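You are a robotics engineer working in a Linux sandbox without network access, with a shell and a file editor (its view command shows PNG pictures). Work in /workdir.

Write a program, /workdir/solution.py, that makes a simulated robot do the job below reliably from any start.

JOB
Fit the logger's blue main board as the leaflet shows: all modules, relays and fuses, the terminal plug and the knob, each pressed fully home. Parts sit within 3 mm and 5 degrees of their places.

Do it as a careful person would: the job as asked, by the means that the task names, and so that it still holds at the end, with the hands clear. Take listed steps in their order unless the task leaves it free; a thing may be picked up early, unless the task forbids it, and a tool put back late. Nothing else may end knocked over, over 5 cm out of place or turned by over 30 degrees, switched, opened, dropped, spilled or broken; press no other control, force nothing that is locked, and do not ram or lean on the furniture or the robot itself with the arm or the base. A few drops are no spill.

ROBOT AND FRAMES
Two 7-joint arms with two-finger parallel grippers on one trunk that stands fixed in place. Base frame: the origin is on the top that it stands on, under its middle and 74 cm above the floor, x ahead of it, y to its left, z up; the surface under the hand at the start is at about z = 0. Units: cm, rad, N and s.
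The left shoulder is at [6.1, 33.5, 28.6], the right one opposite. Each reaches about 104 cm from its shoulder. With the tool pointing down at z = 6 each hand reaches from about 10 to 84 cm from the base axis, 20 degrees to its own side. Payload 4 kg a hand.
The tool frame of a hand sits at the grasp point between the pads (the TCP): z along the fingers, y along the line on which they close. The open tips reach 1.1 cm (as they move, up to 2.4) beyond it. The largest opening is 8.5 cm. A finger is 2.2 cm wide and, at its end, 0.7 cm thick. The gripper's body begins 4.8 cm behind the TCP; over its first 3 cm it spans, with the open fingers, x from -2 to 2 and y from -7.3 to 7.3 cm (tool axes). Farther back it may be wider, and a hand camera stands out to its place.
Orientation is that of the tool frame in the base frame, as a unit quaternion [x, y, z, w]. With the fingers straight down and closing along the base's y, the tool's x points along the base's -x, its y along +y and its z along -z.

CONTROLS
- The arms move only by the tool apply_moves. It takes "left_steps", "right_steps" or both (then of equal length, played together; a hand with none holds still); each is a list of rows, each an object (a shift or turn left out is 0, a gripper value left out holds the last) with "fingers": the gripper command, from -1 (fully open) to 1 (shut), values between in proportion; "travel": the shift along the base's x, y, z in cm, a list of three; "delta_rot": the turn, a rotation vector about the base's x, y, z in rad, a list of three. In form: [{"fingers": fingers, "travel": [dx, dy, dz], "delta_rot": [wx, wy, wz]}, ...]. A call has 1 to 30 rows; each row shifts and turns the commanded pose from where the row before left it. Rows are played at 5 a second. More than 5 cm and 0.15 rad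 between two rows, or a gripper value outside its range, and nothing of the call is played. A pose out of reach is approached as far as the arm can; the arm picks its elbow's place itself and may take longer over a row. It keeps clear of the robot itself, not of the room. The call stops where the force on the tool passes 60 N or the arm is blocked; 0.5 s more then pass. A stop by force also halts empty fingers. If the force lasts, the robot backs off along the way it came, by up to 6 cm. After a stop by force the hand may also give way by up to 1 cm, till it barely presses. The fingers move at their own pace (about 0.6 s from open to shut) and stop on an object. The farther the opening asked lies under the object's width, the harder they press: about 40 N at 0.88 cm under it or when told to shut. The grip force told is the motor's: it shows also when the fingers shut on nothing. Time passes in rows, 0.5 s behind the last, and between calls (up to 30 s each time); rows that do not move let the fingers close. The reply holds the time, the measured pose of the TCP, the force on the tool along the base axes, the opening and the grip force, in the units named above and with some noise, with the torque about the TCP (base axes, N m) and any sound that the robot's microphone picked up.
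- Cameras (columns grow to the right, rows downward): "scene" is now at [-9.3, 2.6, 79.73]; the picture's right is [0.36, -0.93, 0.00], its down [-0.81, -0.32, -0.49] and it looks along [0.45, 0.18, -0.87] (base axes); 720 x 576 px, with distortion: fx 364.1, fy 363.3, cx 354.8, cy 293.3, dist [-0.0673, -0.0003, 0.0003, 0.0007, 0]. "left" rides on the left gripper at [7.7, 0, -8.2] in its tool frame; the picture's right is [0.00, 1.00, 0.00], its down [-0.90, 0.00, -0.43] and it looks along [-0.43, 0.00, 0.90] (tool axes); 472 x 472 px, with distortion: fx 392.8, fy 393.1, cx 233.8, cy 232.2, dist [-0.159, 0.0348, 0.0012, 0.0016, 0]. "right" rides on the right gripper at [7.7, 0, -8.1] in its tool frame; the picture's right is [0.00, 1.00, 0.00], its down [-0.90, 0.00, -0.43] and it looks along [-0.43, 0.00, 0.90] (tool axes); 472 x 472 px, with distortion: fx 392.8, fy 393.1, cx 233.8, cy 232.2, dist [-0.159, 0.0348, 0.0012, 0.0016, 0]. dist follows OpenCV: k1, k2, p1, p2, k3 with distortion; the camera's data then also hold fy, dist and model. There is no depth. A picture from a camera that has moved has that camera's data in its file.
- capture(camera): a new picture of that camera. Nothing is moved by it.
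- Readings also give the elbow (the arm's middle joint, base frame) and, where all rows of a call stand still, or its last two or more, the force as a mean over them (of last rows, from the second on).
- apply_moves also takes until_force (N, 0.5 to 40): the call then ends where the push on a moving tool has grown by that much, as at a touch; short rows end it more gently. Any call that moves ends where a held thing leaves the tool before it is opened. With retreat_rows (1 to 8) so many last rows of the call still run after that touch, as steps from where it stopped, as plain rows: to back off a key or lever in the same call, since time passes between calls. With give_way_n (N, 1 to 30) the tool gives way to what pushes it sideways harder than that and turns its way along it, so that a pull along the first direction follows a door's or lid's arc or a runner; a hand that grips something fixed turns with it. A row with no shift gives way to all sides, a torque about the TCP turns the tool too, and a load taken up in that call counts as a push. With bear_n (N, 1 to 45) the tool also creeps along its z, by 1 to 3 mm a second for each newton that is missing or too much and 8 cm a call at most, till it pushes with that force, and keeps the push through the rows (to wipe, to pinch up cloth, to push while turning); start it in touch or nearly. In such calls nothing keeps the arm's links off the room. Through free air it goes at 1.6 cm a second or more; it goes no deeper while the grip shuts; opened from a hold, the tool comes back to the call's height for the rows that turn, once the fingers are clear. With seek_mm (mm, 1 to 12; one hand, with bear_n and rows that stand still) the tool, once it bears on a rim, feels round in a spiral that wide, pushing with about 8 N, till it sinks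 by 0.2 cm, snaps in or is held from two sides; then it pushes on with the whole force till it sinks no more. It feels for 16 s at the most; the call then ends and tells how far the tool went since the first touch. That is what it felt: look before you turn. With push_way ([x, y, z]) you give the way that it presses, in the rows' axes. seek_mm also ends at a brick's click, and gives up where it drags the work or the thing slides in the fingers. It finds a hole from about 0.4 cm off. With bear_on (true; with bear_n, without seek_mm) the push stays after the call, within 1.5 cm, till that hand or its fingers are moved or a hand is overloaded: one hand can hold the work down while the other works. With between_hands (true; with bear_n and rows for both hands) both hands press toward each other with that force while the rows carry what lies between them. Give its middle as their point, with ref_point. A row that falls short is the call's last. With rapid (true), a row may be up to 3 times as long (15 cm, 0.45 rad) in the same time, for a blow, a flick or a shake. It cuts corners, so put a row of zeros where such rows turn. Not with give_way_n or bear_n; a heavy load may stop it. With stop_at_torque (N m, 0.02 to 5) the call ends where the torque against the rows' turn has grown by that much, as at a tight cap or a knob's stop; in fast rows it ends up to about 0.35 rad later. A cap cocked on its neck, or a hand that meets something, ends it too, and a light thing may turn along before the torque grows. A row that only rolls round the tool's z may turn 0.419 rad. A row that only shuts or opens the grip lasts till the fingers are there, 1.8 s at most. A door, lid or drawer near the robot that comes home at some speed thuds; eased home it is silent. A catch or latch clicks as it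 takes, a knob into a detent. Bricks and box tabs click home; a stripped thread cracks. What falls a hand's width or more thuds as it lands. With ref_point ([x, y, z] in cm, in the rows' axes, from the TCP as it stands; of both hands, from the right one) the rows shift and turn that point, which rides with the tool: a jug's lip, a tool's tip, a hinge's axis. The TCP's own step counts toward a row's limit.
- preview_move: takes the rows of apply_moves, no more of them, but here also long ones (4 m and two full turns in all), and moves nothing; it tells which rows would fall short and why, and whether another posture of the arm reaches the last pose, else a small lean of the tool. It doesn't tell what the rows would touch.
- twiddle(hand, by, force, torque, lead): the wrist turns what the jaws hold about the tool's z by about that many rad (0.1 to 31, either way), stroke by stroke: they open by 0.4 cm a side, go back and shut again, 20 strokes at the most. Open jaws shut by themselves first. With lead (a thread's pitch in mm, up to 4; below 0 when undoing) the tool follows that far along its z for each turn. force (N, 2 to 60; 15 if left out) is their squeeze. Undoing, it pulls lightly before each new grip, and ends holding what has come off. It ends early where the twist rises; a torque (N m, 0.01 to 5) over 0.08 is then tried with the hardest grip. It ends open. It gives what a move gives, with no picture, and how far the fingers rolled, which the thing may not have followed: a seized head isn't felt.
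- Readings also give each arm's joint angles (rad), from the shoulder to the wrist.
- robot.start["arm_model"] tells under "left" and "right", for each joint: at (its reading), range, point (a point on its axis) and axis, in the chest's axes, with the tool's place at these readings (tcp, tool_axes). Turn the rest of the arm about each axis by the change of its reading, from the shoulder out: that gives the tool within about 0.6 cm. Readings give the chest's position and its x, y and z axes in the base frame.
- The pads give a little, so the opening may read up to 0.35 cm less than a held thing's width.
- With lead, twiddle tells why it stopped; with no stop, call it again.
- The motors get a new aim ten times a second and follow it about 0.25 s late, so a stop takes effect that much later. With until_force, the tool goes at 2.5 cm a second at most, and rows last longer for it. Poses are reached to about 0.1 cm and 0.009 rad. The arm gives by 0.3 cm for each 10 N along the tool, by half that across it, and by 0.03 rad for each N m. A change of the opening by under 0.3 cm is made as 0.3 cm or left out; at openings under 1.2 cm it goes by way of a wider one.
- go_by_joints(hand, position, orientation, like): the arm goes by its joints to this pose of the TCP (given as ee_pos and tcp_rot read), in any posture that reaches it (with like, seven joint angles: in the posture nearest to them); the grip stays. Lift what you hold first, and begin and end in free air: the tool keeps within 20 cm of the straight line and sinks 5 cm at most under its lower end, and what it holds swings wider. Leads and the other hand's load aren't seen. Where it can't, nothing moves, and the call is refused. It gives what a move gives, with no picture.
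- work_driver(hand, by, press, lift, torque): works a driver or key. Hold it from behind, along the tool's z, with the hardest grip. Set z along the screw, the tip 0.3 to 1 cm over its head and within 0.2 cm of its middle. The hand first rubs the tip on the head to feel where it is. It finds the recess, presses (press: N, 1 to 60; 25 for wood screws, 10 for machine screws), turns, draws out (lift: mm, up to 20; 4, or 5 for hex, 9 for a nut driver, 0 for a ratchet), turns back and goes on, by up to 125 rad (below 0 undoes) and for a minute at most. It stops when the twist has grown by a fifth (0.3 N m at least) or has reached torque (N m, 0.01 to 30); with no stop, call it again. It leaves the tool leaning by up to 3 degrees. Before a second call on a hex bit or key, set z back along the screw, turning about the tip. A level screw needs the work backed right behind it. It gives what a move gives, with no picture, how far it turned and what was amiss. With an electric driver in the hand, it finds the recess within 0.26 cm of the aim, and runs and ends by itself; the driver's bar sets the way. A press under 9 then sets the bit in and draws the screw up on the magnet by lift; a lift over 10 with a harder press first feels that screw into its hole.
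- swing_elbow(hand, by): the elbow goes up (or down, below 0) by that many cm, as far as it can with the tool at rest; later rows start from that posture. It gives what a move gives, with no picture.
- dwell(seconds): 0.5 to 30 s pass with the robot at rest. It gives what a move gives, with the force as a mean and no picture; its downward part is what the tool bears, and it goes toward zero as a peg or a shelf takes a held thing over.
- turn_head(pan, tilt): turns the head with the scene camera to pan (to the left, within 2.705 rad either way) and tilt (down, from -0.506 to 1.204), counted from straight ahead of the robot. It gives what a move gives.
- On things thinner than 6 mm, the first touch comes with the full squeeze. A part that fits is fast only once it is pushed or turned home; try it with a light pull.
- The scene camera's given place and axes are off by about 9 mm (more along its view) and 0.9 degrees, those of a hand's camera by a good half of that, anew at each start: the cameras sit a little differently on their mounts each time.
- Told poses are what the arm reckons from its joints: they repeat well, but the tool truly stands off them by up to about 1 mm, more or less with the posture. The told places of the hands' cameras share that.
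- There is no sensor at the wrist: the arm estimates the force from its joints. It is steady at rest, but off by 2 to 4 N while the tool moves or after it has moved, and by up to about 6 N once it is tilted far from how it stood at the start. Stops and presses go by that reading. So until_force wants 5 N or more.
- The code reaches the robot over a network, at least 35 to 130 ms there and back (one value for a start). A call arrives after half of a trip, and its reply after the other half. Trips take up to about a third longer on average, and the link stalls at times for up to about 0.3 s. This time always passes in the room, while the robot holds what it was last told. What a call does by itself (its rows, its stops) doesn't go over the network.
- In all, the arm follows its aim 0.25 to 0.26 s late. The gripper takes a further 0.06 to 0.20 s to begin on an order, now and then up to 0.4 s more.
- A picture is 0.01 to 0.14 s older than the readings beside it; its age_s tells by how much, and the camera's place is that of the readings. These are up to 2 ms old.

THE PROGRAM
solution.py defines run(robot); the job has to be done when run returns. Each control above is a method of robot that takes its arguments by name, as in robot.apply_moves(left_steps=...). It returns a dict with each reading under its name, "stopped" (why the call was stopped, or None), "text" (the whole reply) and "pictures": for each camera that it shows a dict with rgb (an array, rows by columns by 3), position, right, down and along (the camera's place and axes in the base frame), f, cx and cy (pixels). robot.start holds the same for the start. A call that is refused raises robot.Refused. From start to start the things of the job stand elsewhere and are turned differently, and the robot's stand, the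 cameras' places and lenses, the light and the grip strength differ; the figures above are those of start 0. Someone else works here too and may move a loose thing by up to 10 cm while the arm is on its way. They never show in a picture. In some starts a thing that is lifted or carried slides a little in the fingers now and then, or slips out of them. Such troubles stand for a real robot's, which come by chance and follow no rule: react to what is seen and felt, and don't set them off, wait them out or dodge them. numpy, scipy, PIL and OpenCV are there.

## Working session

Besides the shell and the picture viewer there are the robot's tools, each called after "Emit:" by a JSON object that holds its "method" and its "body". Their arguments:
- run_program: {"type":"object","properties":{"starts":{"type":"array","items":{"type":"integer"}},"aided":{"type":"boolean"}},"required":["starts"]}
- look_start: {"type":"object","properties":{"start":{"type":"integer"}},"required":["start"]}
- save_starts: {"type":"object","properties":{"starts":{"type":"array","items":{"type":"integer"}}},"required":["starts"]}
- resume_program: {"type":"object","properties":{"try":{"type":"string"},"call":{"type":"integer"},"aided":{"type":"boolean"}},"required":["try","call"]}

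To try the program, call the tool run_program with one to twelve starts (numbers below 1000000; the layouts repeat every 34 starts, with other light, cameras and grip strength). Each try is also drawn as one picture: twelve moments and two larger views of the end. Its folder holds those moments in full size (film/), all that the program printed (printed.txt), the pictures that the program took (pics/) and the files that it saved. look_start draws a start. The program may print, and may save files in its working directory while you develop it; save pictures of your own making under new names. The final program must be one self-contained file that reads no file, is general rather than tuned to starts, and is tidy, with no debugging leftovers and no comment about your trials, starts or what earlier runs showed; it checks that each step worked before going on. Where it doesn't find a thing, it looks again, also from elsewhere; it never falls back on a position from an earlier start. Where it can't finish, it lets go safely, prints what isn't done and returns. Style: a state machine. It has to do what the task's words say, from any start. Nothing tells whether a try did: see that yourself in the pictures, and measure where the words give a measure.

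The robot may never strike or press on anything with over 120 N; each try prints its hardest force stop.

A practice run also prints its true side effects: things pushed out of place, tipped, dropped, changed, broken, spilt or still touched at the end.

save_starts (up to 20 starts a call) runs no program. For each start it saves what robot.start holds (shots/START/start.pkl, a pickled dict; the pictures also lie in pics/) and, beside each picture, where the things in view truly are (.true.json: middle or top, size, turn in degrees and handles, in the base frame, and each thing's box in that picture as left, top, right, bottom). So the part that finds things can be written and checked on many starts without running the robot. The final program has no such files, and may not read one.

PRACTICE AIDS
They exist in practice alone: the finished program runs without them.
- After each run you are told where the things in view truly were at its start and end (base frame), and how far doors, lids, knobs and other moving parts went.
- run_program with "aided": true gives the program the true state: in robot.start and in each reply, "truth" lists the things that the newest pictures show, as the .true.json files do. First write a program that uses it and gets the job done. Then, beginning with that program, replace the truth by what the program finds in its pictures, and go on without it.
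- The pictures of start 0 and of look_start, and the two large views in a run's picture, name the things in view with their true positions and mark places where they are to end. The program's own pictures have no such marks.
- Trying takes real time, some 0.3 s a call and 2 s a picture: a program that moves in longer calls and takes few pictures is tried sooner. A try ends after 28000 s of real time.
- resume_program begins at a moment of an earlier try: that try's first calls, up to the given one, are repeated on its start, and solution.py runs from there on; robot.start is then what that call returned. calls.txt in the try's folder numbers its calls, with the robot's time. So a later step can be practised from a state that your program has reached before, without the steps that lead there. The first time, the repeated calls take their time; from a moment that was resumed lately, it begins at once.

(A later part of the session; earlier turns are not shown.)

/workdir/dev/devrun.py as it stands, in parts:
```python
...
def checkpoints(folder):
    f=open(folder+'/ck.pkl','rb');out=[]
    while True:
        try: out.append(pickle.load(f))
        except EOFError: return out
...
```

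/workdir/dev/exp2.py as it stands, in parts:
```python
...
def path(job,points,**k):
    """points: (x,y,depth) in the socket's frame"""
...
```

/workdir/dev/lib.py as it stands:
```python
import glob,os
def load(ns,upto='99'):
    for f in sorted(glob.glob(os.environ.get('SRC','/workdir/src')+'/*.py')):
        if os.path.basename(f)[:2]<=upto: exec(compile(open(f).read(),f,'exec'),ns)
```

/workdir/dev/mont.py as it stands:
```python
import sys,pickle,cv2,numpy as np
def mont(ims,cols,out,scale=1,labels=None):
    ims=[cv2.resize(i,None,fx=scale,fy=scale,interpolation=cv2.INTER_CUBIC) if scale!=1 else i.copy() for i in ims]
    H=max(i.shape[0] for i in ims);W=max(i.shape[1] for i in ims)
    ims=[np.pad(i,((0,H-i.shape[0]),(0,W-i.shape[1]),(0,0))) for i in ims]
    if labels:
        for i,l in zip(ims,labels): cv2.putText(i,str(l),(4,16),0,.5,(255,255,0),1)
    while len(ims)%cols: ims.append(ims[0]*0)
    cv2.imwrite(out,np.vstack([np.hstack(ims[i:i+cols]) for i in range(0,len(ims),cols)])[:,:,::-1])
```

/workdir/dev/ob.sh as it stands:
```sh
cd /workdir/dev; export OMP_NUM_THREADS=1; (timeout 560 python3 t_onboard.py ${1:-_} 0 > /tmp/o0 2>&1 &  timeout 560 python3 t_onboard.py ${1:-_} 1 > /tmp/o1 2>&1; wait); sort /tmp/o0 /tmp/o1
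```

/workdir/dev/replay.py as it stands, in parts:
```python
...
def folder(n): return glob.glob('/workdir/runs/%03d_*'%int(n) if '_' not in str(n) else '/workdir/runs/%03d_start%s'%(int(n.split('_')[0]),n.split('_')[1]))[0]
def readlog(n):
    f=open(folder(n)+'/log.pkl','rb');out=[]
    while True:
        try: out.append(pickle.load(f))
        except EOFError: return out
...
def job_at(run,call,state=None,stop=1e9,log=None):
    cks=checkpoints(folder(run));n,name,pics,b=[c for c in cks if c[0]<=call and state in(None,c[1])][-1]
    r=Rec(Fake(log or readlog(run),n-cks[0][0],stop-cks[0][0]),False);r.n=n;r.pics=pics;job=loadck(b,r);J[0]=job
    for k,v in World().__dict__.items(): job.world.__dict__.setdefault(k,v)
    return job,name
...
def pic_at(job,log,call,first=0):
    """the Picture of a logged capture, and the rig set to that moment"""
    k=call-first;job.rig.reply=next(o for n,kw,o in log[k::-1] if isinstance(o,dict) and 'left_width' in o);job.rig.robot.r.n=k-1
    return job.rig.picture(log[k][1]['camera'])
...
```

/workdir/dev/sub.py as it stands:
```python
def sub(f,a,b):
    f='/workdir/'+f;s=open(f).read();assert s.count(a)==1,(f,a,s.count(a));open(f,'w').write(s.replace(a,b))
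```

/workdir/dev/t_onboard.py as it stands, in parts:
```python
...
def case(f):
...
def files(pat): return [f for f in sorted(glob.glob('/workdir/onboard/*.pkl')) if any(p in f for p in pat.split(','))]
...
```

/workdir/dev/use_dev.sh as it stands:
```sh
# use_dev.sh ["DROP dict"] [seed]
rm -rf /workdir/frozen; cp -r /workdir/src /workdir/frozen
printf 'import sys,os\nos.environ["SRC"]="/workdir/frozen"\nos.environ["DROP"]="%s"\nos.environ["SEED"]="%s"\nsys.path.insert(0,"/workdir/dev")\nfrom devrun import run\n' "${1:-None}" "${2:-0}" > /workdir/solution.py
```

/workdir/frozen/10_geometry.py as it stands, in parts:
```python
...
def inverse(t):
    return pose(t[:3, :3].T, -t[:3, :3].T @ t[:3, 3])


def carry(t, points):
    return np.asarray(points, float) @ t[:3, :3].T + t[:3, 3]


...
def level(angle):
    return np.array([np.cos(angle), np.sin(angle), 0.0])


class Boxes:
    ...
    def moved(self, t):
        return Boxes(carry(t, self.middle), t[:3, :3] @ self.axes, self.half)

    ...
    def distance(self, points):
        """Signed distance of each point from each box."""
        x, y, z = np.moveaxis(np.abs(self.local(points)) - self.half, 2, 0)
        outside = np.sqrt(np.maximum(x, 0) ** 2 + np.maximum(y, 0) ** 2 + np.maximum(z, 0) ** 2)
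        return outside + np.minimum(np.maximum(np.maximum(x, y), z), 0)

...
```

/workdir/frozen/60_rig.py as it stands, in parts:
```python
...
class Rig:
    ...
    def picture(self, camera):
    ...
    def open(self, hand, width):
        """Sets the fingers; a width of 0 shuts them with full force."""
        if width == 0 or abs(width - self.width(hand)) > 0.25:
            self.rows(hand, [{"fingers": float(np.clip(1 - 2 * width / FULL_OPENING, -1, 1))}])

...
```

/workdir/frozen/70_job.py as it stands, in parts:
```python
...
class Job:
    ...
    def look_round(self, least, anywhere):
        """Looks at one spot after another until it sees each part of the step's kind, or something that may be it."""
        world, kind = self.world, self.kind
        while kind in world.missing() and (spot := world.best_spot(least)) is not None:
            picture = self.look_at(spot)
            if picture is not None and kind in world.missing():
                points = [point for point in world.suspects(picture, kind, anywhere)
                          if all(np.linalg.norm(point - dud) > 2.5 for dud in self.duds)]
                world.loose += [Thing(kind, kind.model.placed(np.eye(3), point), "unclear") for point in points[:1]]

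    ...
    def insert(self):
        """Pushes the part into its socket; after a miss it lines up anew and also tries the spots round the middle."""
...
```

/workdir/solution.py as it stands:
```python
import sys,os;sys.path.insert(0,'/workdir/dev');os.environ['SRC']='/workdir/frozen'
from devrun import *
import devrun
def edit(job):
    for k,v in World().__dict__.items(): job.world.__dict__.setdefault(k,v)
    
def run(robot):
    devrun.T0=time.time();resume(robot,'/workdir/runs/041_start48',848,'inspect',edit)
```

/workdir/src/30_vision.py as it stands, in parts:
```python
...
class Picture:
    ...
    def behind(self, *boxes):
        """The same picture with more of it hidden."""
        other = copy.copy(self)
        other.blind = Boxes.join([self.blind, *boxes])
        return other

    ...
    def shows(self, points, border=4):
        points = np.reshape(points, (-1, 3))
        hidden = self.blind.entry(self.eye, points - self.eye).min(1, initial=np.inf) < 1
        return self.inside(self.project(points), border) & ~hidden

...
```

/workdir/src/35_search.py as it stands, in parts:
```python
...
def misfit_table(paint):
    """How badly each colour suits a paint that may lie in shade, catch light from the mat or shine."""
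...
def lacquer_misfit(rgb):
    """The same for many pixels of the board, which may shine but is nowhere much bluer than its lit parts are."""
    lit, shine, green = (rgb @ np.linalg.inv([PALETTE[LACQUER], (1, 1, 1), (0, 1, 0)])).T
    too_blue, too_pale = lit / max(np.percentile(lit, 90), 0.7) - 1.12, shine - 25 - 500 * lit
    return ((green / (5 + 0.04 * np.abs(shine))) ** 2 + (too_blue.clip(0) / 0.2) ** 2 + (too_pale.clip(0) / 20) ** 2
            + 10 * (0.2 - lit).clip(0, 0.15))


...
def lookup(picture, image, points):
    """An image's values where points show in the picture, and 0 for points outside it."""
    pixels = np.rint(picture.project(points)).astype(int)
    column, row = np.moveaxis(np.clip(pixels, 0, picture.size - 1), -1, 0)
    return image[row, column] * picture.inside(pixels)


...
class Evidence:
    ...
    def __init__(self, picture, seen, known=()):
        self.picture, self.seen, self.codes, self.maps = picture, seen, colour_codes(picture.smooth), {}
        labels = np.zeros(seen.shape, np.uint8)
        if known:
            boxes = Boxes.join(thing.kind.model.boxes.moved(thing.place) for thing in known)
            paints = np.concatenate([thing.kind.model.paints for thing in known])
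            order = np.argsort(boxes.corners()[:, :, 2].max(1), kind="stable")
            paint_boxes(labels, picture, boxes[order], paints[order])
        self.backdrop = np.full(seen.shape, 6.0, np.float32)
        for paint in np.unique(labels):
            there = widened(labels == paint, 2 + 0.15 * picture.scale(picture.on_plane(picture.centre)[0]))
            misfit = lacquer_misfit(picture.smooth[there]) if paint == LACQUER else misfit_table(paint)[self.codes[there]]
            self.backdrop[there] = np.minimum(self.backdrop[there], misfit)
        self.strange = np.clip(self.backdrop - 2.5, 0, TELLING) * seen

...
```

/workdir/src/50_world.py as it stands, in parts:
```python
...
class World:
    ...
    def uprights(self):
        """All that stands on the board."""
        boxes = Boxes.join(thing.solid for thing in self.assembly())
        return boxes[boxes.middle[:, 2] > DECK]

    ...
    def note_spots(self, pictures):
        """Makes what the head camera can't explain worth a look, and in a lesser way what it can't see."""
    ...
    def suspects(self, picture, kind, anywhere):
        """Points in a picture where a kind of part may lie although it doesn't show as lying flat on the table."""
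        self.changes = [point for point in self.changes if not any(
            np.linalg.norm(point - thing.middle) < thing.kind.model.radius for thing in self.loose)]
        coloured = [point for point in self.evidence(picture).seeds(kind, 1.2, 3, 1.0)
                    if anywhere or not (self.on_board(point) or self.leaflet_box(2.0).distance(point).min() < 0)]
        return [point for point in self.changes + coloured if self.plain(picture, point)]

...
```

```bash
cd /workdir && cat > dev/s_glare.py <<'E'
from t_onboard import *
res={l.split()[0]:l.split()[-2] for l in open('/tmp/r1') if len(l.split())>4}
for f in files('_'):
    kn,w,pics,t,c=case(f)
    ring=np.array([c*(1,1,0)+DECK*EZ+r*level(a) for r in (1,2,3) for a in np.arange(0,6.3,.2)])
    ring=ring[np.abs(carry(inverse(w.board),ring))[:,:2].__lt__((11,6.7)).all(1)]
    o=[]
    for p in pics[:3]:
        q=ring[p.behind(w.uprights()).shows(ring)];o.append(int(np.median(lookup(p,p.smooth[...,0],q))) if len(q) else -1)
    print(f.split('/')[-1][:-4],kn,o,res[f.split('/')[-1][:-4]],end=' | ')
E
cd dev; python3 s_glare.py
```

```text
21_1_448 relay [32, 23] ok | 21_1_467 relay [31, 23] ok | 21_1_485 relay [30, 23] ok | 22_31_375 relay [48, 62] ok | 23_1_121 display [47, 18] ok | 24_6_133 display [37, 30] ok | 24_6_710 relay [39, 79] ok | 24_6_872 red fuse [27, 81] ok | 27_11_1241 blue fuse [102, 33] miss | 27_11_1401 blue fuse [51, 29] LOW | 27_11_1413 blue fuse [70, 79] miss | 27_11_1833 blue fuse [65, 28] ok | 27_11_1848 blue fuse [29, 45] ok | 27_11_1863 blue fuse [30, 28] ok | 27_11_876 relay [26, 47] ok | 27_11_920 blue fuse [25, 37] ok | 31_20_246 driver [37, 9] ok | 34_26_799 knob [64, 32] ok | 34_26_822 knob [35, 37, 32] ok | 38_18_385 relay [111, 30] ok | 39_35_325 shunt [62, 27] ok | 41_48_1206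 knob [27, 27] ok | 41_48_1438 knob [75, 39] ok | 41_48_1516 knob [36, 31, 30] ok | 41_48_848 knob [89, 27] WRONG! | 41_48_872 knob [24, 26, 25] ok | 41_48_905 knob [25, 27, 25] ok | 41_48_934 knob [28, 26, 34] ok | 41_48_969 knob [24, 34, 61] ok | 41_50_250 driver [37, 26] ok | 42_48_1040 knob [36, 39] miss | 42_48_1378 knob [45, 24] ok | 42_48_1403 knob [33, 32] ok | 42_48_1483 knob [24, 70, 30] ok | 42_48_1949 knob [92, 24] ok | 42_48_2149 knob [26, 25] LOW | 42_48_2284 knob [25, 58] ok | 42_48_2331 knob [31, 23] ok | 42_48_2358 knob [24, 23] ok | 42_48_2434 red fuse [28, 60] ok | 42_48_2514 blue fuse [27, 40] ok | 42_48_2708 blue fuse [46, 33] ok | 42_48_2861 blue fuse [24, 44] ok | 42_48_3074 blue fuse [39, 35] miss | 42_48_3214 blue fuse [58, 20] ok | 42_48_3514 blue fuse [24, 28] ok | 42_48_3587 blue fuse [20, 27] LOW | 42_48_3703 blue fuse [51, 26] ok | 42_48_3950 blue fuse [68, 27] ok | 42_48_4160 blue fuse [50, 31] ok | 42_48_4390 blue fuse [47, 24] ok | 42_48_4461 blue fuse [21, 26] miss | 42_48_4543 blue fuse [24, 33] ok | 42_48_4687 blue fuse [58, 20] ok | 42_48_4774 blue fuse [34, 26] ok | 42_48_5267 blue fuse [33, 42] miss | 42_48_5521 blue fuse [23, 35] ok | 42_48_5665 blue fuse [23, 24] LOW | 42_48_5767 blue fuse [89, 28] ok | 42_48_876 knob [30, 34] ok | 
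```

```bash
cd /workdir && python3 - <<'E'
import sys; sys.path.insert(0,'dev')
from sub import sub
sub('src/70_job.py','''                points = [point for point in world.suspects(picture, kind, anywhere)
                          if all(np.linalg.norm(point - dud) > 2.5 for dud in self.duds)]
''','''                points = [point for point in world.suspects(picture, kind, anywhere)
                          if sum(np.linalg.norm(point - dud) < 2.5 for dud in self.duds) <= len(self.duds) // 3]
''')
E
grep -n "DROP" -A22 dev/hooks.py | head -70; awk 'length>120 {print FILENAME": "FNR}' src/*.py
```

```text
45:DROP=eval(os.environ.get('DROP','None'))
46:DR=np.random.default_rng(int(os.environ.get('SEED','0')));DROPPED={}
47-_carry=Job.carry
48-def carry_and_drop(job):
49-    """practice only: lets the part fall on the way, to exercise the recovery"""
50:    if DROP and DROPPED.get(job.step,0)<DROP.get('each',1) and job.step in DROP.get('steps',range(10)) and (job.move.end.where=='board' or not DROP.get('board')):
51:        DROPPED[job.step]=DROPPED.get(job.step,0)+1;m=job.mover;h=job.move.hand
52-        way=m.route(h,job.move.postures[1])
53-        if way:
54-            qs=np.vstack([between(a,b,.05) for a,b in zip([job.rig.posture(h)]+way,way)])
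55-            P=job.rig.chains[h].forward(qs)[2]@m.hold.offset
56-            ok=np.arange(1,len(qs))
57:            if DROP.get('board'): ok=[k for k in ok if np.all(np.abs(carry(inverse(job.world.board),P[k,:3,3])[:2])<(12.5,8))] or ok[-1:]
58:            m.travel(h,qs[DR.choice(ok)]);print('  ** DROP at',pp(m.held_place()));job.rig.open(h,job.rig.width(h)+1.2)
59-            job.rig.call('dwell',seconds=1.5);raise Dropped('dropped for practice')
60-    return _carry(job)
61-Job.carry=carry_and_drop
62-
63-after(None,'fit_watched',lambda r,p,m,o,tool,place,before:print('   watched',dd(r,tool,before,m),'sup %.2f n %d pic %d'%(r.support,r.count,rec().pics),tin(tool,r.place,m)))
src/35_search.py: 89
```

```bash
cd /workdir && python3 - <<'E'
import sys; sys.path.insert(0,'dev')
from sub import sub
sub('src/35_search.py','''            misfit = lacquer_misfit(picture.smooth[there]) if paint == LACQUER else misfit_table(paint)[self.codes[there]]
''','''            colours, codes = picture.smooth[there], self.codes[there]
            misfit = lacquer_misfit(colours) if paint == LACQUER else misfit_table(paint)[codes]
''')
E
cat > dev/t_spots.py <<'E'
from replay import *
import io,contextlib
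for run in sys.argv[1:]:
    log=readlog(run);cks=checkpoints(folder(run));o=[]
    for n,name,pics,b in [c for c in cks if c[1]=='find'][::3]:
        job,_=job_at(run,n,'find',log=log);w=job.world
        k=max(k for k in range(n+1) if log[k][0]=='capture' and log[k][1]['camera']=='scene')
        with contextlib.redirect_stdout(io.StringIO()): p=pic_at(job,log,k)
        w.note_spots([p]);on=(BOARD.hull.moved(w.board).distance(CELLS)[:,0]<1.5).reshape(w.interest.shape);o.append(round(float(w.interest[on].sum()),1))
    print(run,o)
E
cd dev; export OMP_NUM_THREADS=1; (SRC=/workdir/bak/src_042 python3 t_spots.py 41_68 41_81 41_62 40_38 > /tmp/o0 & python3 t_spots.py 41_68 41_81 41_62 40_38 > /tmp/o1; wait); cat /tmp/o0 /tmp/o1
```

```text
41_68 [5.6, 15.7, 19.1, 21.0]
41_81 [5.9, 12.2, 14.5, 13.4]
41_62 [4.5, 12.9, 16.6, 19.2]
40_38 [7.1, 8.2, 8.4, 12.2]
41_68 [5.9, 14.4, 15.7, 18.2]
41_81 [6.2, 11.8, 10.9, 10.5]
41_62 [4.5, 13.5, 14.1, 16.0]
40_38 [9.9, 8.3, 8.6, 10.1]
```

```bash
cd /workdir && sh dev/use_dev.sh "dict(board=1,steps=[6,7,8,9],each=2)" 11; rm -rf bak/src_043; cp -r src bak/src_043
```

```text
(no output)
```

Emit:
{"method": "run_program", "body": {"starts": [54,57,59,63], "aided": true}}

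```text
start 54: the program ran to its end; ended at 3386 s after 1504 calls; force stops 0; side effects: none; picture: runs/043_start54/film.png
truly, at the start (base frame, cm): blue main board middle [25.4, 6.0, 2.1], turned -88.0 degrees; display module middle [34.8, 27.9, 0.9], turned 110.0 degrees; controller module middle [26.2, 26.7, 0.9], turned -84.0 degrees; red driver module middle [16.7, -18.1, 1.4], turned -147.0 degrees; purple shunt module middle [37.5, 4.1, 1.0], turned 12.0 degrees; orange relay middle [10.0, -23.3, 1.1], turned -53.0 degrees; orange relay middle [32.0, -16.1, 1.1], turned -158.0 degrees; red blade fuse middle [50.4, 40.0, 0.2], turned 117.0 degrees; blue blade fuse middle [36.6, 39.8, 0.2], turned -123.0 degrees; green terminal plug middle [31.5, -10.2, 0.8], turned -63.0 degrees; silver knob middle [15.6, -28.9, 0.9], turned -67.0 degrees; logger leaflet middle [56.1, 5.5, 13.3], turned -80.0 degrees; fuse stand middle [27.5, 36.5, 0.6], turned -90.0 degrees
truly, at the end (base frame, cm): blue main board middle [25.4, 6.0, 2.1], turned -88.0 degrees; display module middle [29.0, 12.2, 3.0], turned -88.0 degrees; controller module middle [23.7, 12.5, 2.9], turned -88.0 degrees; red driver module middle [29.2, 4.7, 3.4], turned -88.0 degrees; purple shunt module middle [24.0, 5.1, 3.1], turned -88.0 degrees; orange relay middle [29.8, -1.1, 4.0], turned -88.0 degrees; orange relay middle [25.4, -1.2, 4.0], turned -89.0 degrees; red blade fuse middle [19.7, 14.4, 3.3], turned -88.0 degrees; blue blade fuse middle [19.8, 10.4, 3.2], turned 92.0 degrees; green terminal plug middle [20.1, 5.0, 3.2], turned -88.0 degrees; silver knob middle [21.2, -1.8, 3.9], turned 13.0 degrees
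All parts are fitted.SUMMARY calls 1504 pics 1502 t 3386 real 2281 (robot 1642) fitted 10 setbacks 0:line_up:t of the fingers x2; 2:inspect:an't be made out x1; 6:carry:ped for practice x2; 6:pick: part as planned x3; 6:approach: way to the part x1; 7:carry:ped for practice x2; 8:carry:t of the fingers x1; 8:carry:ped for practice x1; 9:carry:ped for practice x2; 9:set_down: for the fingers x1; 9:insert:ed by its socket x2; 9:insert: as it should be x1;

start 57: the program ran to its end; ended at 3236 s after 1445 calls; force stops 0; side effects: none; picture: runs/043_start57/film.png
truly, at the start (base frame, cm): blue main board middle [22.7, 29.1, 2.1], turned -106.0 degrees; display module middle [6.8, 52.9, 0.9], turned -119.0 degrees; controller module middle [28.3, 67.5, 0.9], turned -102.0 degrees; red driver module middle [38.5, -5.9, 1.4], turned -39.0 degrees; purple shunt module middle [35.9, 12.1, 1.0], turned 86.0 degrees; orange relay middle [32.1, -3.7, 1.1], turned -63.0 degrees; orange relay middle [33.5, -17.4, 1.1], turned -80.0 degrees; red blade fuse middle [25.6, 47.6, 0.2], turned -43.0 degrees; blue blade fuse middle [37.1, 27.7, 0.2], turned -9.0 degrees; green terminal plug middle [23.2, 8.6, 0.8], turned 100.0 degrees; silver knob middle [11.7, -3.6, 0.9], turned -114.0 degrees; logger leaflet middle [54.3, 30.1, 13.3], turned -82.0 degrees; fuse stand middle [27.5, 56.5, 0.6], turned -90.0 degrees
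truly, at the end (base frame, cm): blue main board middle [22.7, 29.1, 2.1], turned -106.0 degrees; display module middle [28.1, 34.0, 3.0], turned -106.0 degrees; controller module middle [23.2, 35.8, 3.0], turned -106.0 degrees; red driver module middle [26.0, 26.7, 3.4], turned -106.0 degrees; purple shunt module middle [21.2, 28.7, 3.1], turned -106.0 degrees; orange relay middle [20.6, 22.2, 4.0], turned -106.0 degrees; orange relay middle [24.8, 21.0, 4.0], turned -106.0 degrees; red blade fuse middle [19.9, 38.8, 3.2], turned 73.0 degrees; blue blade fuse middle [18.8, 35.0, 3.1], turned -106.0 degrees; green terminal plug middle [17.5, 29.8, 3.3], turned -106.0 degrees; silver knob middle [16.4, 23.0, 3.9], turned 16.0 degrees
All parts are fitted.SUMMARY calls 1445 pics 1443 t 3236 real 2115 (robot 1443) fitted 10 setbacks 3:pick: part as planned x1; 3:inspect:ger where it was x1; 3:verify:part is not home x1; 6:carry:ped for practice x2; 7:carry:ped for practice x2; 7:inspect:an't be made out x6; 7:pick: part as planned x1; 8:carry:ped for practice x2; 8:inspect:ger where it was x1; 9:carry:ped for practice x2; 9:inspect:an't be made out x1;

start 59: the program ran to its end; ended at 2883 s after 1277 calls; force stops 0; side effects: none; picture: runs/043_start59/film.png
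truly, at the start (base frame, cm): blue main board middle [30.7, 3.1, 2.1], turned -95.0 degrees; display module middle [5.7, 19.7, 0.9], turned -21.0 degrees; controller module middle [24.7, 26.8, 0.9], turned 105.0 degrees; red driver module middle [6.9, -13.7, 1.4], turned -53.0 degrees; purple shunt module middle [23.0, -39.6, 1.0], turned -8.0 degrees; orange relay middle [30.0, -19.2, 1.1], turned -122.0 degrees; orange relay middle [41.0, -28.0, 1.1], turned -11.0 degrees; red blade fuse middle [42.0, 44.2, 0.2], turned 103.0 degrees; blue blade fuse middle [35.9, 28.3, 0.2], turned -164.0 degrees; green terminal plug middle [37.0, -22.7, 0.8], turned -102.0 degrees; silver knob middle [35.6, -37.0, 0.9], turned -116.0 degrees; logger leaflet middle [54.8, 4.3, 13.3], turned -96.0 degrees
truly, at the end (base frame, cm): blue main board middle [30.7, 3.1, 2.1], turned -95.0 degrees; display module middle [35.0, 8.9, 3.0], turned -95.0 degrees; controller module middle [29.9, 9.8, 2.9], turned -95.0 degrees; red driver module middle [34.4, 1.3, 3.4], turned -95.0 degrees; purple shunt module middle [29.3, 2.4, 3.0], turned -95.0 degrees; orange relay middle [30.0, -4.1, 4.1], turned -95.0 degrees; orange relay middle [34.3, -4.4, 4.0], turned -95.0 degrees; red blade fuse middle [26.1, 12.1, 3.2], turned -95.0 degrees; blue blade fuse middle [25.7, 8.1, 3.2], turned -94.0 degrees; green terminal plug middle [25.4, 2.8, 3.2], turned -95.0 degrees; silver knob middle [25.7, -4.1, 3.9], turned -99.0 degrees
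All parts are fitted.SUMMARY calls 1277 pics 1274 t 2883 real 1861 (robot 1306) fitted 10 setbacks 6:pick: part as planned x1; 6:inspect:ger where it was x1; 6:carry:ped for practice x2; 7:carry:ped for practice x2; 7:pick: part as planned x2; 8:carry:ped for practice x2; 9:carry:ped for practice x2; 9:verify:part is not home x1;

start 63: the program ran to its end; ended at 2990 s after 1315 calls; force stops 0; side effects: none; picture: runs/043_start63/film.png
truly, at the start (base frame, cm): blue main board middle [28.1, -3.8, 2.1], turned -88.0 degrees; display module middle [44.3, 35.3, 0.9], turned 144.0 degrees; controller module middle [33.6, 16.4, 0.9], turned 60.0 degrees; red driver module middle [40.4, -42.8, 1.4], turned -156.0 degrees; purple shunt module middle [15.8, 3.1, 1.0], turned 117.0 degrees; orange relay middle [16.0, -26.1, 1.1], turned 31.0 degrees; orange relay middle [42.5, -30.2, 1.1], turned 89.0 degrees; red blade fuse middle [39.3, 2.1, 0.2], turned -86.0 degrees; blue blade fuse middle [10.1, 23.7, 0.2], turned 49.0 degrees; green terminal plug middle [28.4, -48.3, 0.8], turned 77.0 degrees; silver knob middle [35.5, -20.9, 0.9], turned 23.0 degrees; logger leaflet middle [55.7, -1.2, 13.3], turned -81.0 degrees; fuse stand middle [27.5, 26.5, 0.6], turned -90.0 degrees
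truly, at the end (base frame, cm): blue main board middle [28.1, -3.8, 2.1], turned -88.0 degrees; display module middle [31.7, 2.5, 3.0], turned -88.0 degrees; controller module middle [26.5, 2.7, 2.9], turned -88.0 degrees; red driver module middle [31.9, -5.1, 3.4], turned -88.0 degrees; purple shunt module middle [26.7, -4.7, 3.0], turned -88.0 degrees; orange relay middle [28.1, -11.0, 4.0], turned -89.0 degrees; orange relay middle [32.5, -10.9, 4.0], turned -88.0 degrees; red blade fuse middle [44.2, 6.0, 0.6], turned 99.0 degrees; blue blade fuse middle [10.1, 23.7, 0.2], turned 49.0 degrees; green terminal plug middle [28.4, -48.3, 0.8], turned 77.0 degrees; silver knob middle [35.5, -20.9, 0.9], turned 23.0 degrees
Not fitted: red fuse, blue fuse, plug, knob (it can't be made out).SUMMARY calls 1315 pics 1312 t 2990 real 1826 (robot 1283) fitted 6 setbacks 6:carry:ped for practice x1; 6:inspect:an't be made out x30;
```

```bash
cd /workdir; grep -v "^\[overlook\|^   leaflet\|sight_board\|^Setback\|^\[recover" runs/043_start63/log.txt | cut -c1-170 | awk '/DROP at/{f=1} f' | head -60
```

```text
  ** DROP at (32.72 6.11 11.14 y-92.9 t71.4)
  !! SETBACK in carry step 6 #493: dropped for practice
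[find] step 6 #496 pic 496 t 1112 real 767 (robot 523)
[inspect] step 6 #505 pic 505 t 1130 real 775 (robot 529)
   measure red fuse (35.52 -20.25 2.32 y0.5 t128.6) g-0.2 q-0.05 s0.31 n97 sc0.13 lead inf TRUE d[ -8.66 -26.99   1.13] y99 t111 pic 512
  !! SETBACK in inspect step 6 #512: it can't be made out
[find] step 6 #517 pic 517 t 1156 real 788 (robot 537)
[inspect] step 6 #585 pic 585 t 1301 real 858 (robot 593)
   measure red fuse (31.05 -4.91 2.07 y121.4 t102.4) g-0.0 q-1.00 s0.71 n5 sc-0.75 lead inf TRUE d[-12.26 -10.62   1.26] y99 t111 pic 591
  !! SETBACK in inspect step 6 #591: it can't be made out
   changes [[32.7, -4.6, 2.7]] pic 595
[find] step 6 #595 pic 595 t 1322 real 871 (robot 602)
[inspect] step 6 #598 pic 598 t 1330 real 876 (robot 605)
   measure red fuse (32.13 -5.04 2.28 y90.3 t39.4) g0.7 q-0.21 s0.49 n77 sc0.04 lead inf TRUE d[-11.53 -11.31   2.41] y99 t111 pic 607
  !! SETBACK in inspect step 6 #607: it can't be made out
   changes [[32.7, -4.6, 2.7]] pic 611
[find] step 6 #611 pic 611 t 1363 real 893 (robot 618)
[inspect] step 6 #617 pic 617 t 1376 real 900 (robot 623)
   measure red fuse (30.29 -5.04 1.79 y-104.6 t30.2) g0.5 q-1.00 s0.62 n60 sc-0.75 lead inf TRUE d[-13.72 -11.48   2.01] y99 t111 pic 621
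  !! SETBACK in inspect step 6 #621: it can't be made out
   changes [[32.7, -4.6, 2.7]] pic 625
[find] step 6 #625 pic 625 t 1394 real 911 (robot 630)
[inspect] step 6 #632 pic 632 t 1410 real 920 (robot 636)
   measure red fuse (9.72 24.63 1.36 y17.9 t83.8) g-2.4 q-0.95 s0.19 n43 sc-0.70 lead inf TRUE d[-33.54  18.57   0.86] y99 t111 pic 639
  !! SETBACK in inspect step 6 #639: it can't be made out
   changes [[32.7, -4.6, 2.7]] pic 644
[find] step 6 #644 pic 644 t 1437 real 935 (robot 647)
[inspect] step 6 #700 pic 700 t 1559 real 990 (robot 691)
   measure red fuse (27.15 1.25 2.12 y10.6 t102.5) g0.0 q-1.00 s0.00 n0 sc-0.75 lead inf TRUE d[-17.98  -4.82   1.31] y99 t111 pic 705
  !! SETBACK in inspect step 6 #705: it can't be made out
   changes [[32.7, -4.5, 2.7], [32.7, -4.6, 2.7]] pic 709
[find] step 6 #709 pic 709 t 1578 real 1001 (robot 698)
[inspect] step 6 #712 pic 712 t 1583 real 1004 (robot 700)
   measure red fuse (32.47 -4.71 4.37 y-7.4 t132.2) g-0.4 q-0.50 s0.59 n83 sc-0.25 lead inf TRUE d[-12.43 -10.84   3.13] y99 t111 pic 718
  !! SETBACK in inspect step 6 #718: it can't be made out
   changes [[32.7, -4.5, 2.7], [32.7, -4.6, 2.7]] pic 722
[find] step 6 #722 pic 722 t 1606 real 1022 (robot 709)
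[inspect] step 6 #726 pic 726 t 1617 real 1029 (robot 714)
   measure red fuse (35.98 -20.67 2.66 y-98.4 t157.8) g-0.6 q-0.06 s0.19 n68 sc0.06 lead inf TRUE d[ -8.54 -26.84   1.18] y99 t111 pic 732
  !! SETBACK in inspect step 6 #732: it can't be made out
   changes [[32.7, -4.5, 2.7], [32.7, -4.6, 2.7]] pic 735
[find] step 6 #735 pic 735 t 1641 real 1046 (robot 723)
[inspect] step 6 #743 pic 743 t 1659 real 1055 (robot 730)
   measure red fuse (36.35 -20.92 1.30 y86.6 t79.1) g-0.6 q-0.18 s0.29 n75 sc0.06 lead inf TRUE d[ -8.78 -26.95   0.88] y99 t111 pic 749
  !! SETBACK in inspect step 6 #749: it can't be made out
   changes [[32.7, -4.5, 2.7], [32.7, -4.6, 2.7]] pic 754
[find] step 6 #754 pic 754 t 1684 real 1071 (robot 741)
[inspect] step 6 #756 pic 756 t 1688 real 1074 (robot 742)
   measure red fuse (34.93 -21.37 2.28 y-63.5 t144.1) g-2.4 q-0.45 s0.24 n70 sc-0.20 lead inf TRUE d[ -8.84 -27.02   0.91] y99 t111 pic 765
  !! SETBACK in inspect step 6 #765: it can't be made out
   changes [[32.7, -4.5, 2.7], [32.7, -4.6, 2.7]] pic 769
[find] step 6 #769 pic 769 t 1726 real 1093 (robot 756)
[inspect] step 6 #776 pic 776 t 1743 real 1104 (robot 762)
   measure red fuse (9.82 24.94 2.32 y144.2 t141.6) g-3.2 q-1.00 s0.29 n93 sc-0.75 lead inf TRUE d[-33.85  18.69   0.98] y99 t111 pic 783
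  !! SETBACK in inspect step 6 #783: it can't be made out
   changes [[32.7, -4.5, 2.7], [32.7, -4.6, 2.7]] pic 788
[find] step 6 #788 pic 788 t 1771 real 1119 (robot 773)
[inspect] step 6 #817 pic 817 t 1842 real 1147 (robot 798)
   measure red fuse (31.66 -5.80 3.21 y-122.3 t119.8) g0.1 q-1.00 s0.77 n27 sc-0.75 lead inf TRUE d[-11.72 -11.8    2.13] y99 t111 pic 824
  !! SETBACK in inspect step 6 #824: it can't be made out
```

```bash
cd /workdir && cat src/45_room.py; grep -v "^\[overlook\|^   leaflet\|sight_board\|^Setback\|^\[recover" runs/043_start57/log.txt | cut -c1-170 | awk '/step 7/{f=1} f' | grep "DROP\|measure\|changes\|SETB\|settle\|plan " | head -50
```

```text
# ---------------------------------------------------------------------------- the room, from the head camera

CELLS = np.stack(np.meshgrid(np.arange(-60.0, 131), np.arange(-115.0, 116), [0.0], indexing="ij"), -1)[:, :, 0]
LEAFLET_FACE = pose(turn(EX * 1.083), (0, -9.55, 0.2))
LEAFLET = Boxes.join([Boxes.of([(-21, 21, 0, 29.8, -6, 0)]).moved(LEAFLET_FACE),
                      Boxes.of([(-21, 21, -9.65, 9.65, 0, 0.3), (-21, 21, 0, 9.65, 0, 17)])])


def mat_mask(picture):
    return misfit_table(PAINTS.index("mat"))[colour_codes(picture.smooth)] < 1.8


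class Table:
    """The rectangle of the mat."""

    def __init__(self, pictures):
        self.pictures = pictures
        mat = np.any([lookup(picture, mat_mask(picture), CELLS) for picture in pictures], axis=0)
        mat = cv2.morphologyEx(mat.astype(np.uint8), cv2.MORPH_OPEN, np.ones((3, 3), np.uint8))
        _, labels, stats, _ = cv2.connectedComponentsWithStats(mat)
        mat = (mat > 0) & (stats[labels, cv2.CC_STAT_AREA] > 120)
        (x, y), size, angle = cv2.minAreaRect(CELLS[mat][:, :2].astype(np.float32))
        self.place, self.half = flat_pose(x, y, np.radians(angle)), np.array(size) / 2 + 0.5

    def inset(self, points):
        """How far inside the table's edges points lie."""
        return (self.half - np.abs(carry(inverse(self.place), points)[..., :2])).min(-1)

    def mask(self, picture, border):
        """The pixels that show the table top."""
        steps = np.stack(np.meshgrid(*(np.arange(2, size, 4.0) for size in picture.size)), -1)
        inset = self.inset(picture.on_plane(steps)).reshape(steps.shape[:2])
        return cv2.resize(inset.clip(-20, 20), tuple(picture.size.tolist())) > border

    def walls(self, leaflet):
        """Each edge counts as a wall, but for the front; a coloured top beyond an edge puts its wall farther off."""
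        spans = []
        for quarter in range(4):
            frame = self.place @ flat_pose(0, 0, quarter * np.pi / 2)
            edge, length = np.roll(self.half, quarter)
            if leaflet is not None and frame[:3, 0] @ leaflet[:3, 1] < -0.7:
                continue
            beyond = carry(frame, [(edge + x, y * length, 0) for x in (10, 14, 18) for y in np.linspace(-0.9, 0.9, 20)])
            tinted = np.any([lookup(picture, np.ptp(picture.smooth, axis=2) > 0.35 * picture.smooth.max(2), beyond)
                             for picture in self.pictures], axis=0)
            edge += 20 * (tinted.mean() > 0.3)
            spans.append(Boxes.of([(edge - 0.5, edge + 50, -200, 200, 0, 200)]).moved(frame))
        return Boxes.join(spans)


def find_leaflet(picture, seen, table, board, before, lead):
    """The pose in which the leaflet best covers what is not mat, if it leads the pose before by enough; else that."""
    cover = np.where(mat_mask(picture), -1.0, 1.0).astype(np.float32) * seen
    across, up = np.linspace(-19.5, 19.5, 9), np.linspace(1.5, 28.5, 7)
    face = carry(LEAFLET_FACE, [(x, y, 0) for x in across for y in up])

    def scores(places, gap):
        blurred = cv2.GaussianBlur(cover, (0, 0), 2.5 * gap)
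        inner, outer = (carry(LEAFLET_FACE, [(x, side, 0) for x in across]
                              + [(x * (21 - side), y, 0) for x in (-1, 1) for y in up]) for side in (gap, -gap))
        points, signs = np.vstack([face, inner, outer]), np.repeat((1, 1.5, -1.5), (len(face), len(inner), len(outer)))
        placed = points @ turn(places[:, 2:] * EZ).transpose(0, 2, 1) + places[:, None] * (1, 1, 0)
        return lookup(picture, blurred, placed) @ signs

    if before is None:
        spots = CELLS[::4, ::4][table.inset(CELLS[::4, ::4]) > 6]
        spots = spots[lookup(picture, cover, spots + 13 * EZ) >= 0]
        facing = heading((spots - board[:3, 3]).T) - np.pi / 2
        places = np.vstack([np.c_[spots[:, :2], facing + yaw] for yaw in np.linspace(-1.2, 1.2, 13)])
    else:
        old = np.array([(*before[:2, 3], heading(before[:3, 0]))])
        places = old + list(itertools.product(np.arange(-12, 13, 3), np.arange(-12, 13, 3), (-0.2, 0, 0.2)))
    steps = np.array(list(itertools.product((0, -1, 1), repeat=3))) * (1, 1, 0.05)
    for size, keep in ((2.5, 12), (2.0, 8), (1.5, 6), (1.0, 4), (1.0, 2), (0.5, 1), (0.5, 1), (0.3, 1)):
        best = places[np.argsort(-scores(places, max(size, 0.6)))[:keep]]
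        places = (best[:, None] + size * steps).reshape(-1, 3)
    needed = 30 if before is None else max(30, scores(old, 1.0)[0] + lead)
    return flat_pose(*best[0]) if scores(best, 1.0)[0] > needed else before
   measure blue fuse (37.31 28.65 0.13 y-8.8 t89.0) g16.9 q0.96 s0.90 n305 sc0.93 lead inf TRUE d[ 0.06  0.01 -0.05] y-9 t88 pic 704
   settle table (37.31 28.67 0.17 y-9.3 t88.4)  TRUE d[ 0.06  0.03 -0.01] y-9 t88
   plan left w1.80 58h>30l board (18.79 35.01 2.11 y-105.9 t0.0) cost 7.6
  ** DROP at (20.70 34.43 8.88 y-95.0 t15.2)
  !! SETBACK in carry step 7 #721: dropped for practice
   changes [[19.0, 36.9, 2.7]] pic 724
   measure blue fuse (18.72 35.48 2.19 y-14.8 t94.3) g2.1 q0.07 s0.69 n158 sc0.32 lead inf TRUE d[-0.14 -0.61 -0.08] y164 t88 pic 735
   measure blue fuse (19.39 37.92 2.07 y-15.4 t87.1) g5.3 q0.19 s0.81 n306 sc0.44 lead inf TRUE d[ 0.03  0.   -0.08] y164 t88 pic 739
   measure blue fuse (19.38 37.93 2.05 y-15.2 t87.4) g5.5 q0.15 s0.80 n371 sc0.40 lead inf TRUE d[ 0.03  0.01 -0.11] y164 t88 pic 743
  !! SETBACK in inspect step 7 #743: it can't be made out
   changes [[19.0, 36.9, 2.7]] pic 747
   measure blue fuse (12.18 -3.71 2.53 y-89.7 t149.5) g-0.1 q-0.05 s0.17 n54 sc0.06 lead inf TRUE d[ -7.39 -40.6   -0.49] y164 t88 pic 771
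  !! SETBACK in inspect step 7 #771: it can't be made out
   changes [[19.0, 36.9, 2.7]] pic 774
   measure blue fuse (9.67 59.08 0.11 y-152.4 t83.7) g0.0 q-1.00 s0.00 n0 sc-0.75 lead inf TRUE d[-10.11  22.73  -1.98] y164 t88 pic 792
  !! SETBACK in inspect step 7 #792: it can't be made out
   changes [[19.0, 36.9, 2.7]] pic 796
   measure blue fuse (12.61 -4.12 1.22 y-119.1 t81.9) g0.0 q-0.13 s0.25 n62 sc0.06 lead inf TRUE d[ -7.28 -40.61  -0.84] y164 t88 pic 814
  !! SETBACK in inspect step 7 #814: it can't be made out
   changes [[19.0, 36.9, 2.7]] pic 819
   measure blue fuse (19.39 37.91 2.06 y164.1 t86.4) g5.5 q0.33 s0.78 n210 sc0.56 lead inf TRUE d[ 0.03  0.   -0.08] y164 t88 pic 850
   measure blue fuse (19.39 37.92 2.07 y164.3 t87.6) g6.7 q0.34 s0.81 n306 sc0.57 lead inf TRUE d[ 0.03  0.   -0.09] y164 t88 pic 854
   measure blue fuse (19.39 37.92 2.08 y164.1 t87.9) g5.1 q0.16 s0.82 n405 sc0.41 lead inf TRUE d[ 0.03  0.01 -0.09] y164 t88 pic 857
   settle propped (19.39 37.92 2.08 y164.1 t87.9)  TRUE d[ 0.03  0.01 -0.09] y164 t88
   plan left w1.80 32l>32l table (30.67 1.67 0.19 y135.0 t88.4) cost 6.4
   measure blue fuse (30.85 1.83 0.18 y134.2 t87.6) g16.8 q0.96 s0.91 n323 sc0.94 lead inf TRUE d[ 0.07 -0.04  0.02] y134 t88 pic 888
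   settle table (30.85 1.83 0.19 y134.3 t88.4)  TRUE d[ 0.07 -0.03  0.02] y134 t88
   plan left w1.80 58h>30l board (18.79 35.01 2.11 y74.1 t0.0) cost 7.7
  ** DROP at (22.22 29.86 8.60 y81.9 t24.8)
  !! SETBACK in carry step 7 #905: dropped for practice
   changes [[20.4, 31.7, 2.7], [19.0, 37.0, 2.7], [19.0, 36.9, 2.7]] pic 909
   measure blue fuse (21.07 33.04 1.71 y-22.9 t79.9) g0.2 q0.13 s0.34 n87 sc0.24 lead inf TRUE d[ 0.02  0.41 -0.33] y46 t88 pic 919
   measure blue fuse (20.72 32.90 1.63 y1.7 t69.2) g1.1 q0.11 s0.35 n134 sc0.23 lead inf TRUE d[ 0.    0.22 -0.23] y46 t88 pic 922
   measure blue fuse (19.95 32.44 2.06 y45.5 t87.5) g4.5 q0.13 s0.90 n505 sc0.38 lead inf TRUE d[ 0.03 -0.03 -0.1 ] y46 t88 pic 926
  !! SETBACK in inspect step 7 #926: it can't be made out
   changes [[20.4, 31.7, 2.7], [19.0, 37.0, 2.7], [19.0, 36.9, 2.7]] pic 930
   measure blue fuse (17.84 34.63 -0.91 y-41.1 t87.2) g0.0 q-1.00 s0.33 n77 sc-0.75 lead inf TRUE d[-2.97  1.9  -3.07] y46 t88 pic 941
  !! SETBACK in inspect step 7 #941: it can't be made out
   changes [[20.4, 31.7, 2.7], [19.0, 37.0, 2.7], [19.0, 36.9, 2.7]] pic 944
   measure blue fuse (20.00 32.55 2.50 y-133.4 t86.9) g5.4 q0.51 s0.63 n224 sc0.57 lead inf TRUE d[0.08 0.1  0.35] y46 t88 pic 958
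   measure blue fuse (19.94 32.44 2.06 y45.4 t88.1) g3.7 q0.15 s0.87 n348 sc0.40 lead inf TRUE d[ 0.01 -0.03 -0.11] y46 t88 pic 961
   measure blue fuse (19.95 32.43 2.06 y45.6 t87.9) g5.8 q0.26 s0.91 n432 sc0.51 lead inf TRUE d[ 0.03 -0.03 -0.1 ] y46 t88 pic 965
   settle propped (19.95 32.43 2.06 y45.6 t87.9)  TRUE d[ 0.03 -0.03 -0.1 ] y46 t88
   plan None
  !! SETBACK in pick step 7 #979: the fingers did not close on the part as planned
   changes [[18.5, 32.6, 2.7], [20.4, 31.7, 2.7], [19.0, 37.0, 2.7], [19.0, 36.9, 2.7]] pic 984
   measure blue fuse (18.18 32.96 1.66 y60.9 t91.1) g7.3 q0.77 s0.58 n161 sc0.68 lead inf TRUE d[-0.09  0.1  -0.55] y61 t88 pic 992
   settle propped (18.18 32.96 1.66 y60.9 t91.1)  TRUE d[-0.09  0.1  -0.55] y61 t88
   plan None
   measure blue fuse (29.20 1.21 0.19 y-120.2 t86.9) g14.4 q0.92 s0.90 n281 sc0.91 lead inf TRUE d[ 0.02 -0.07  0.04] y60 t88 pic 1021
```

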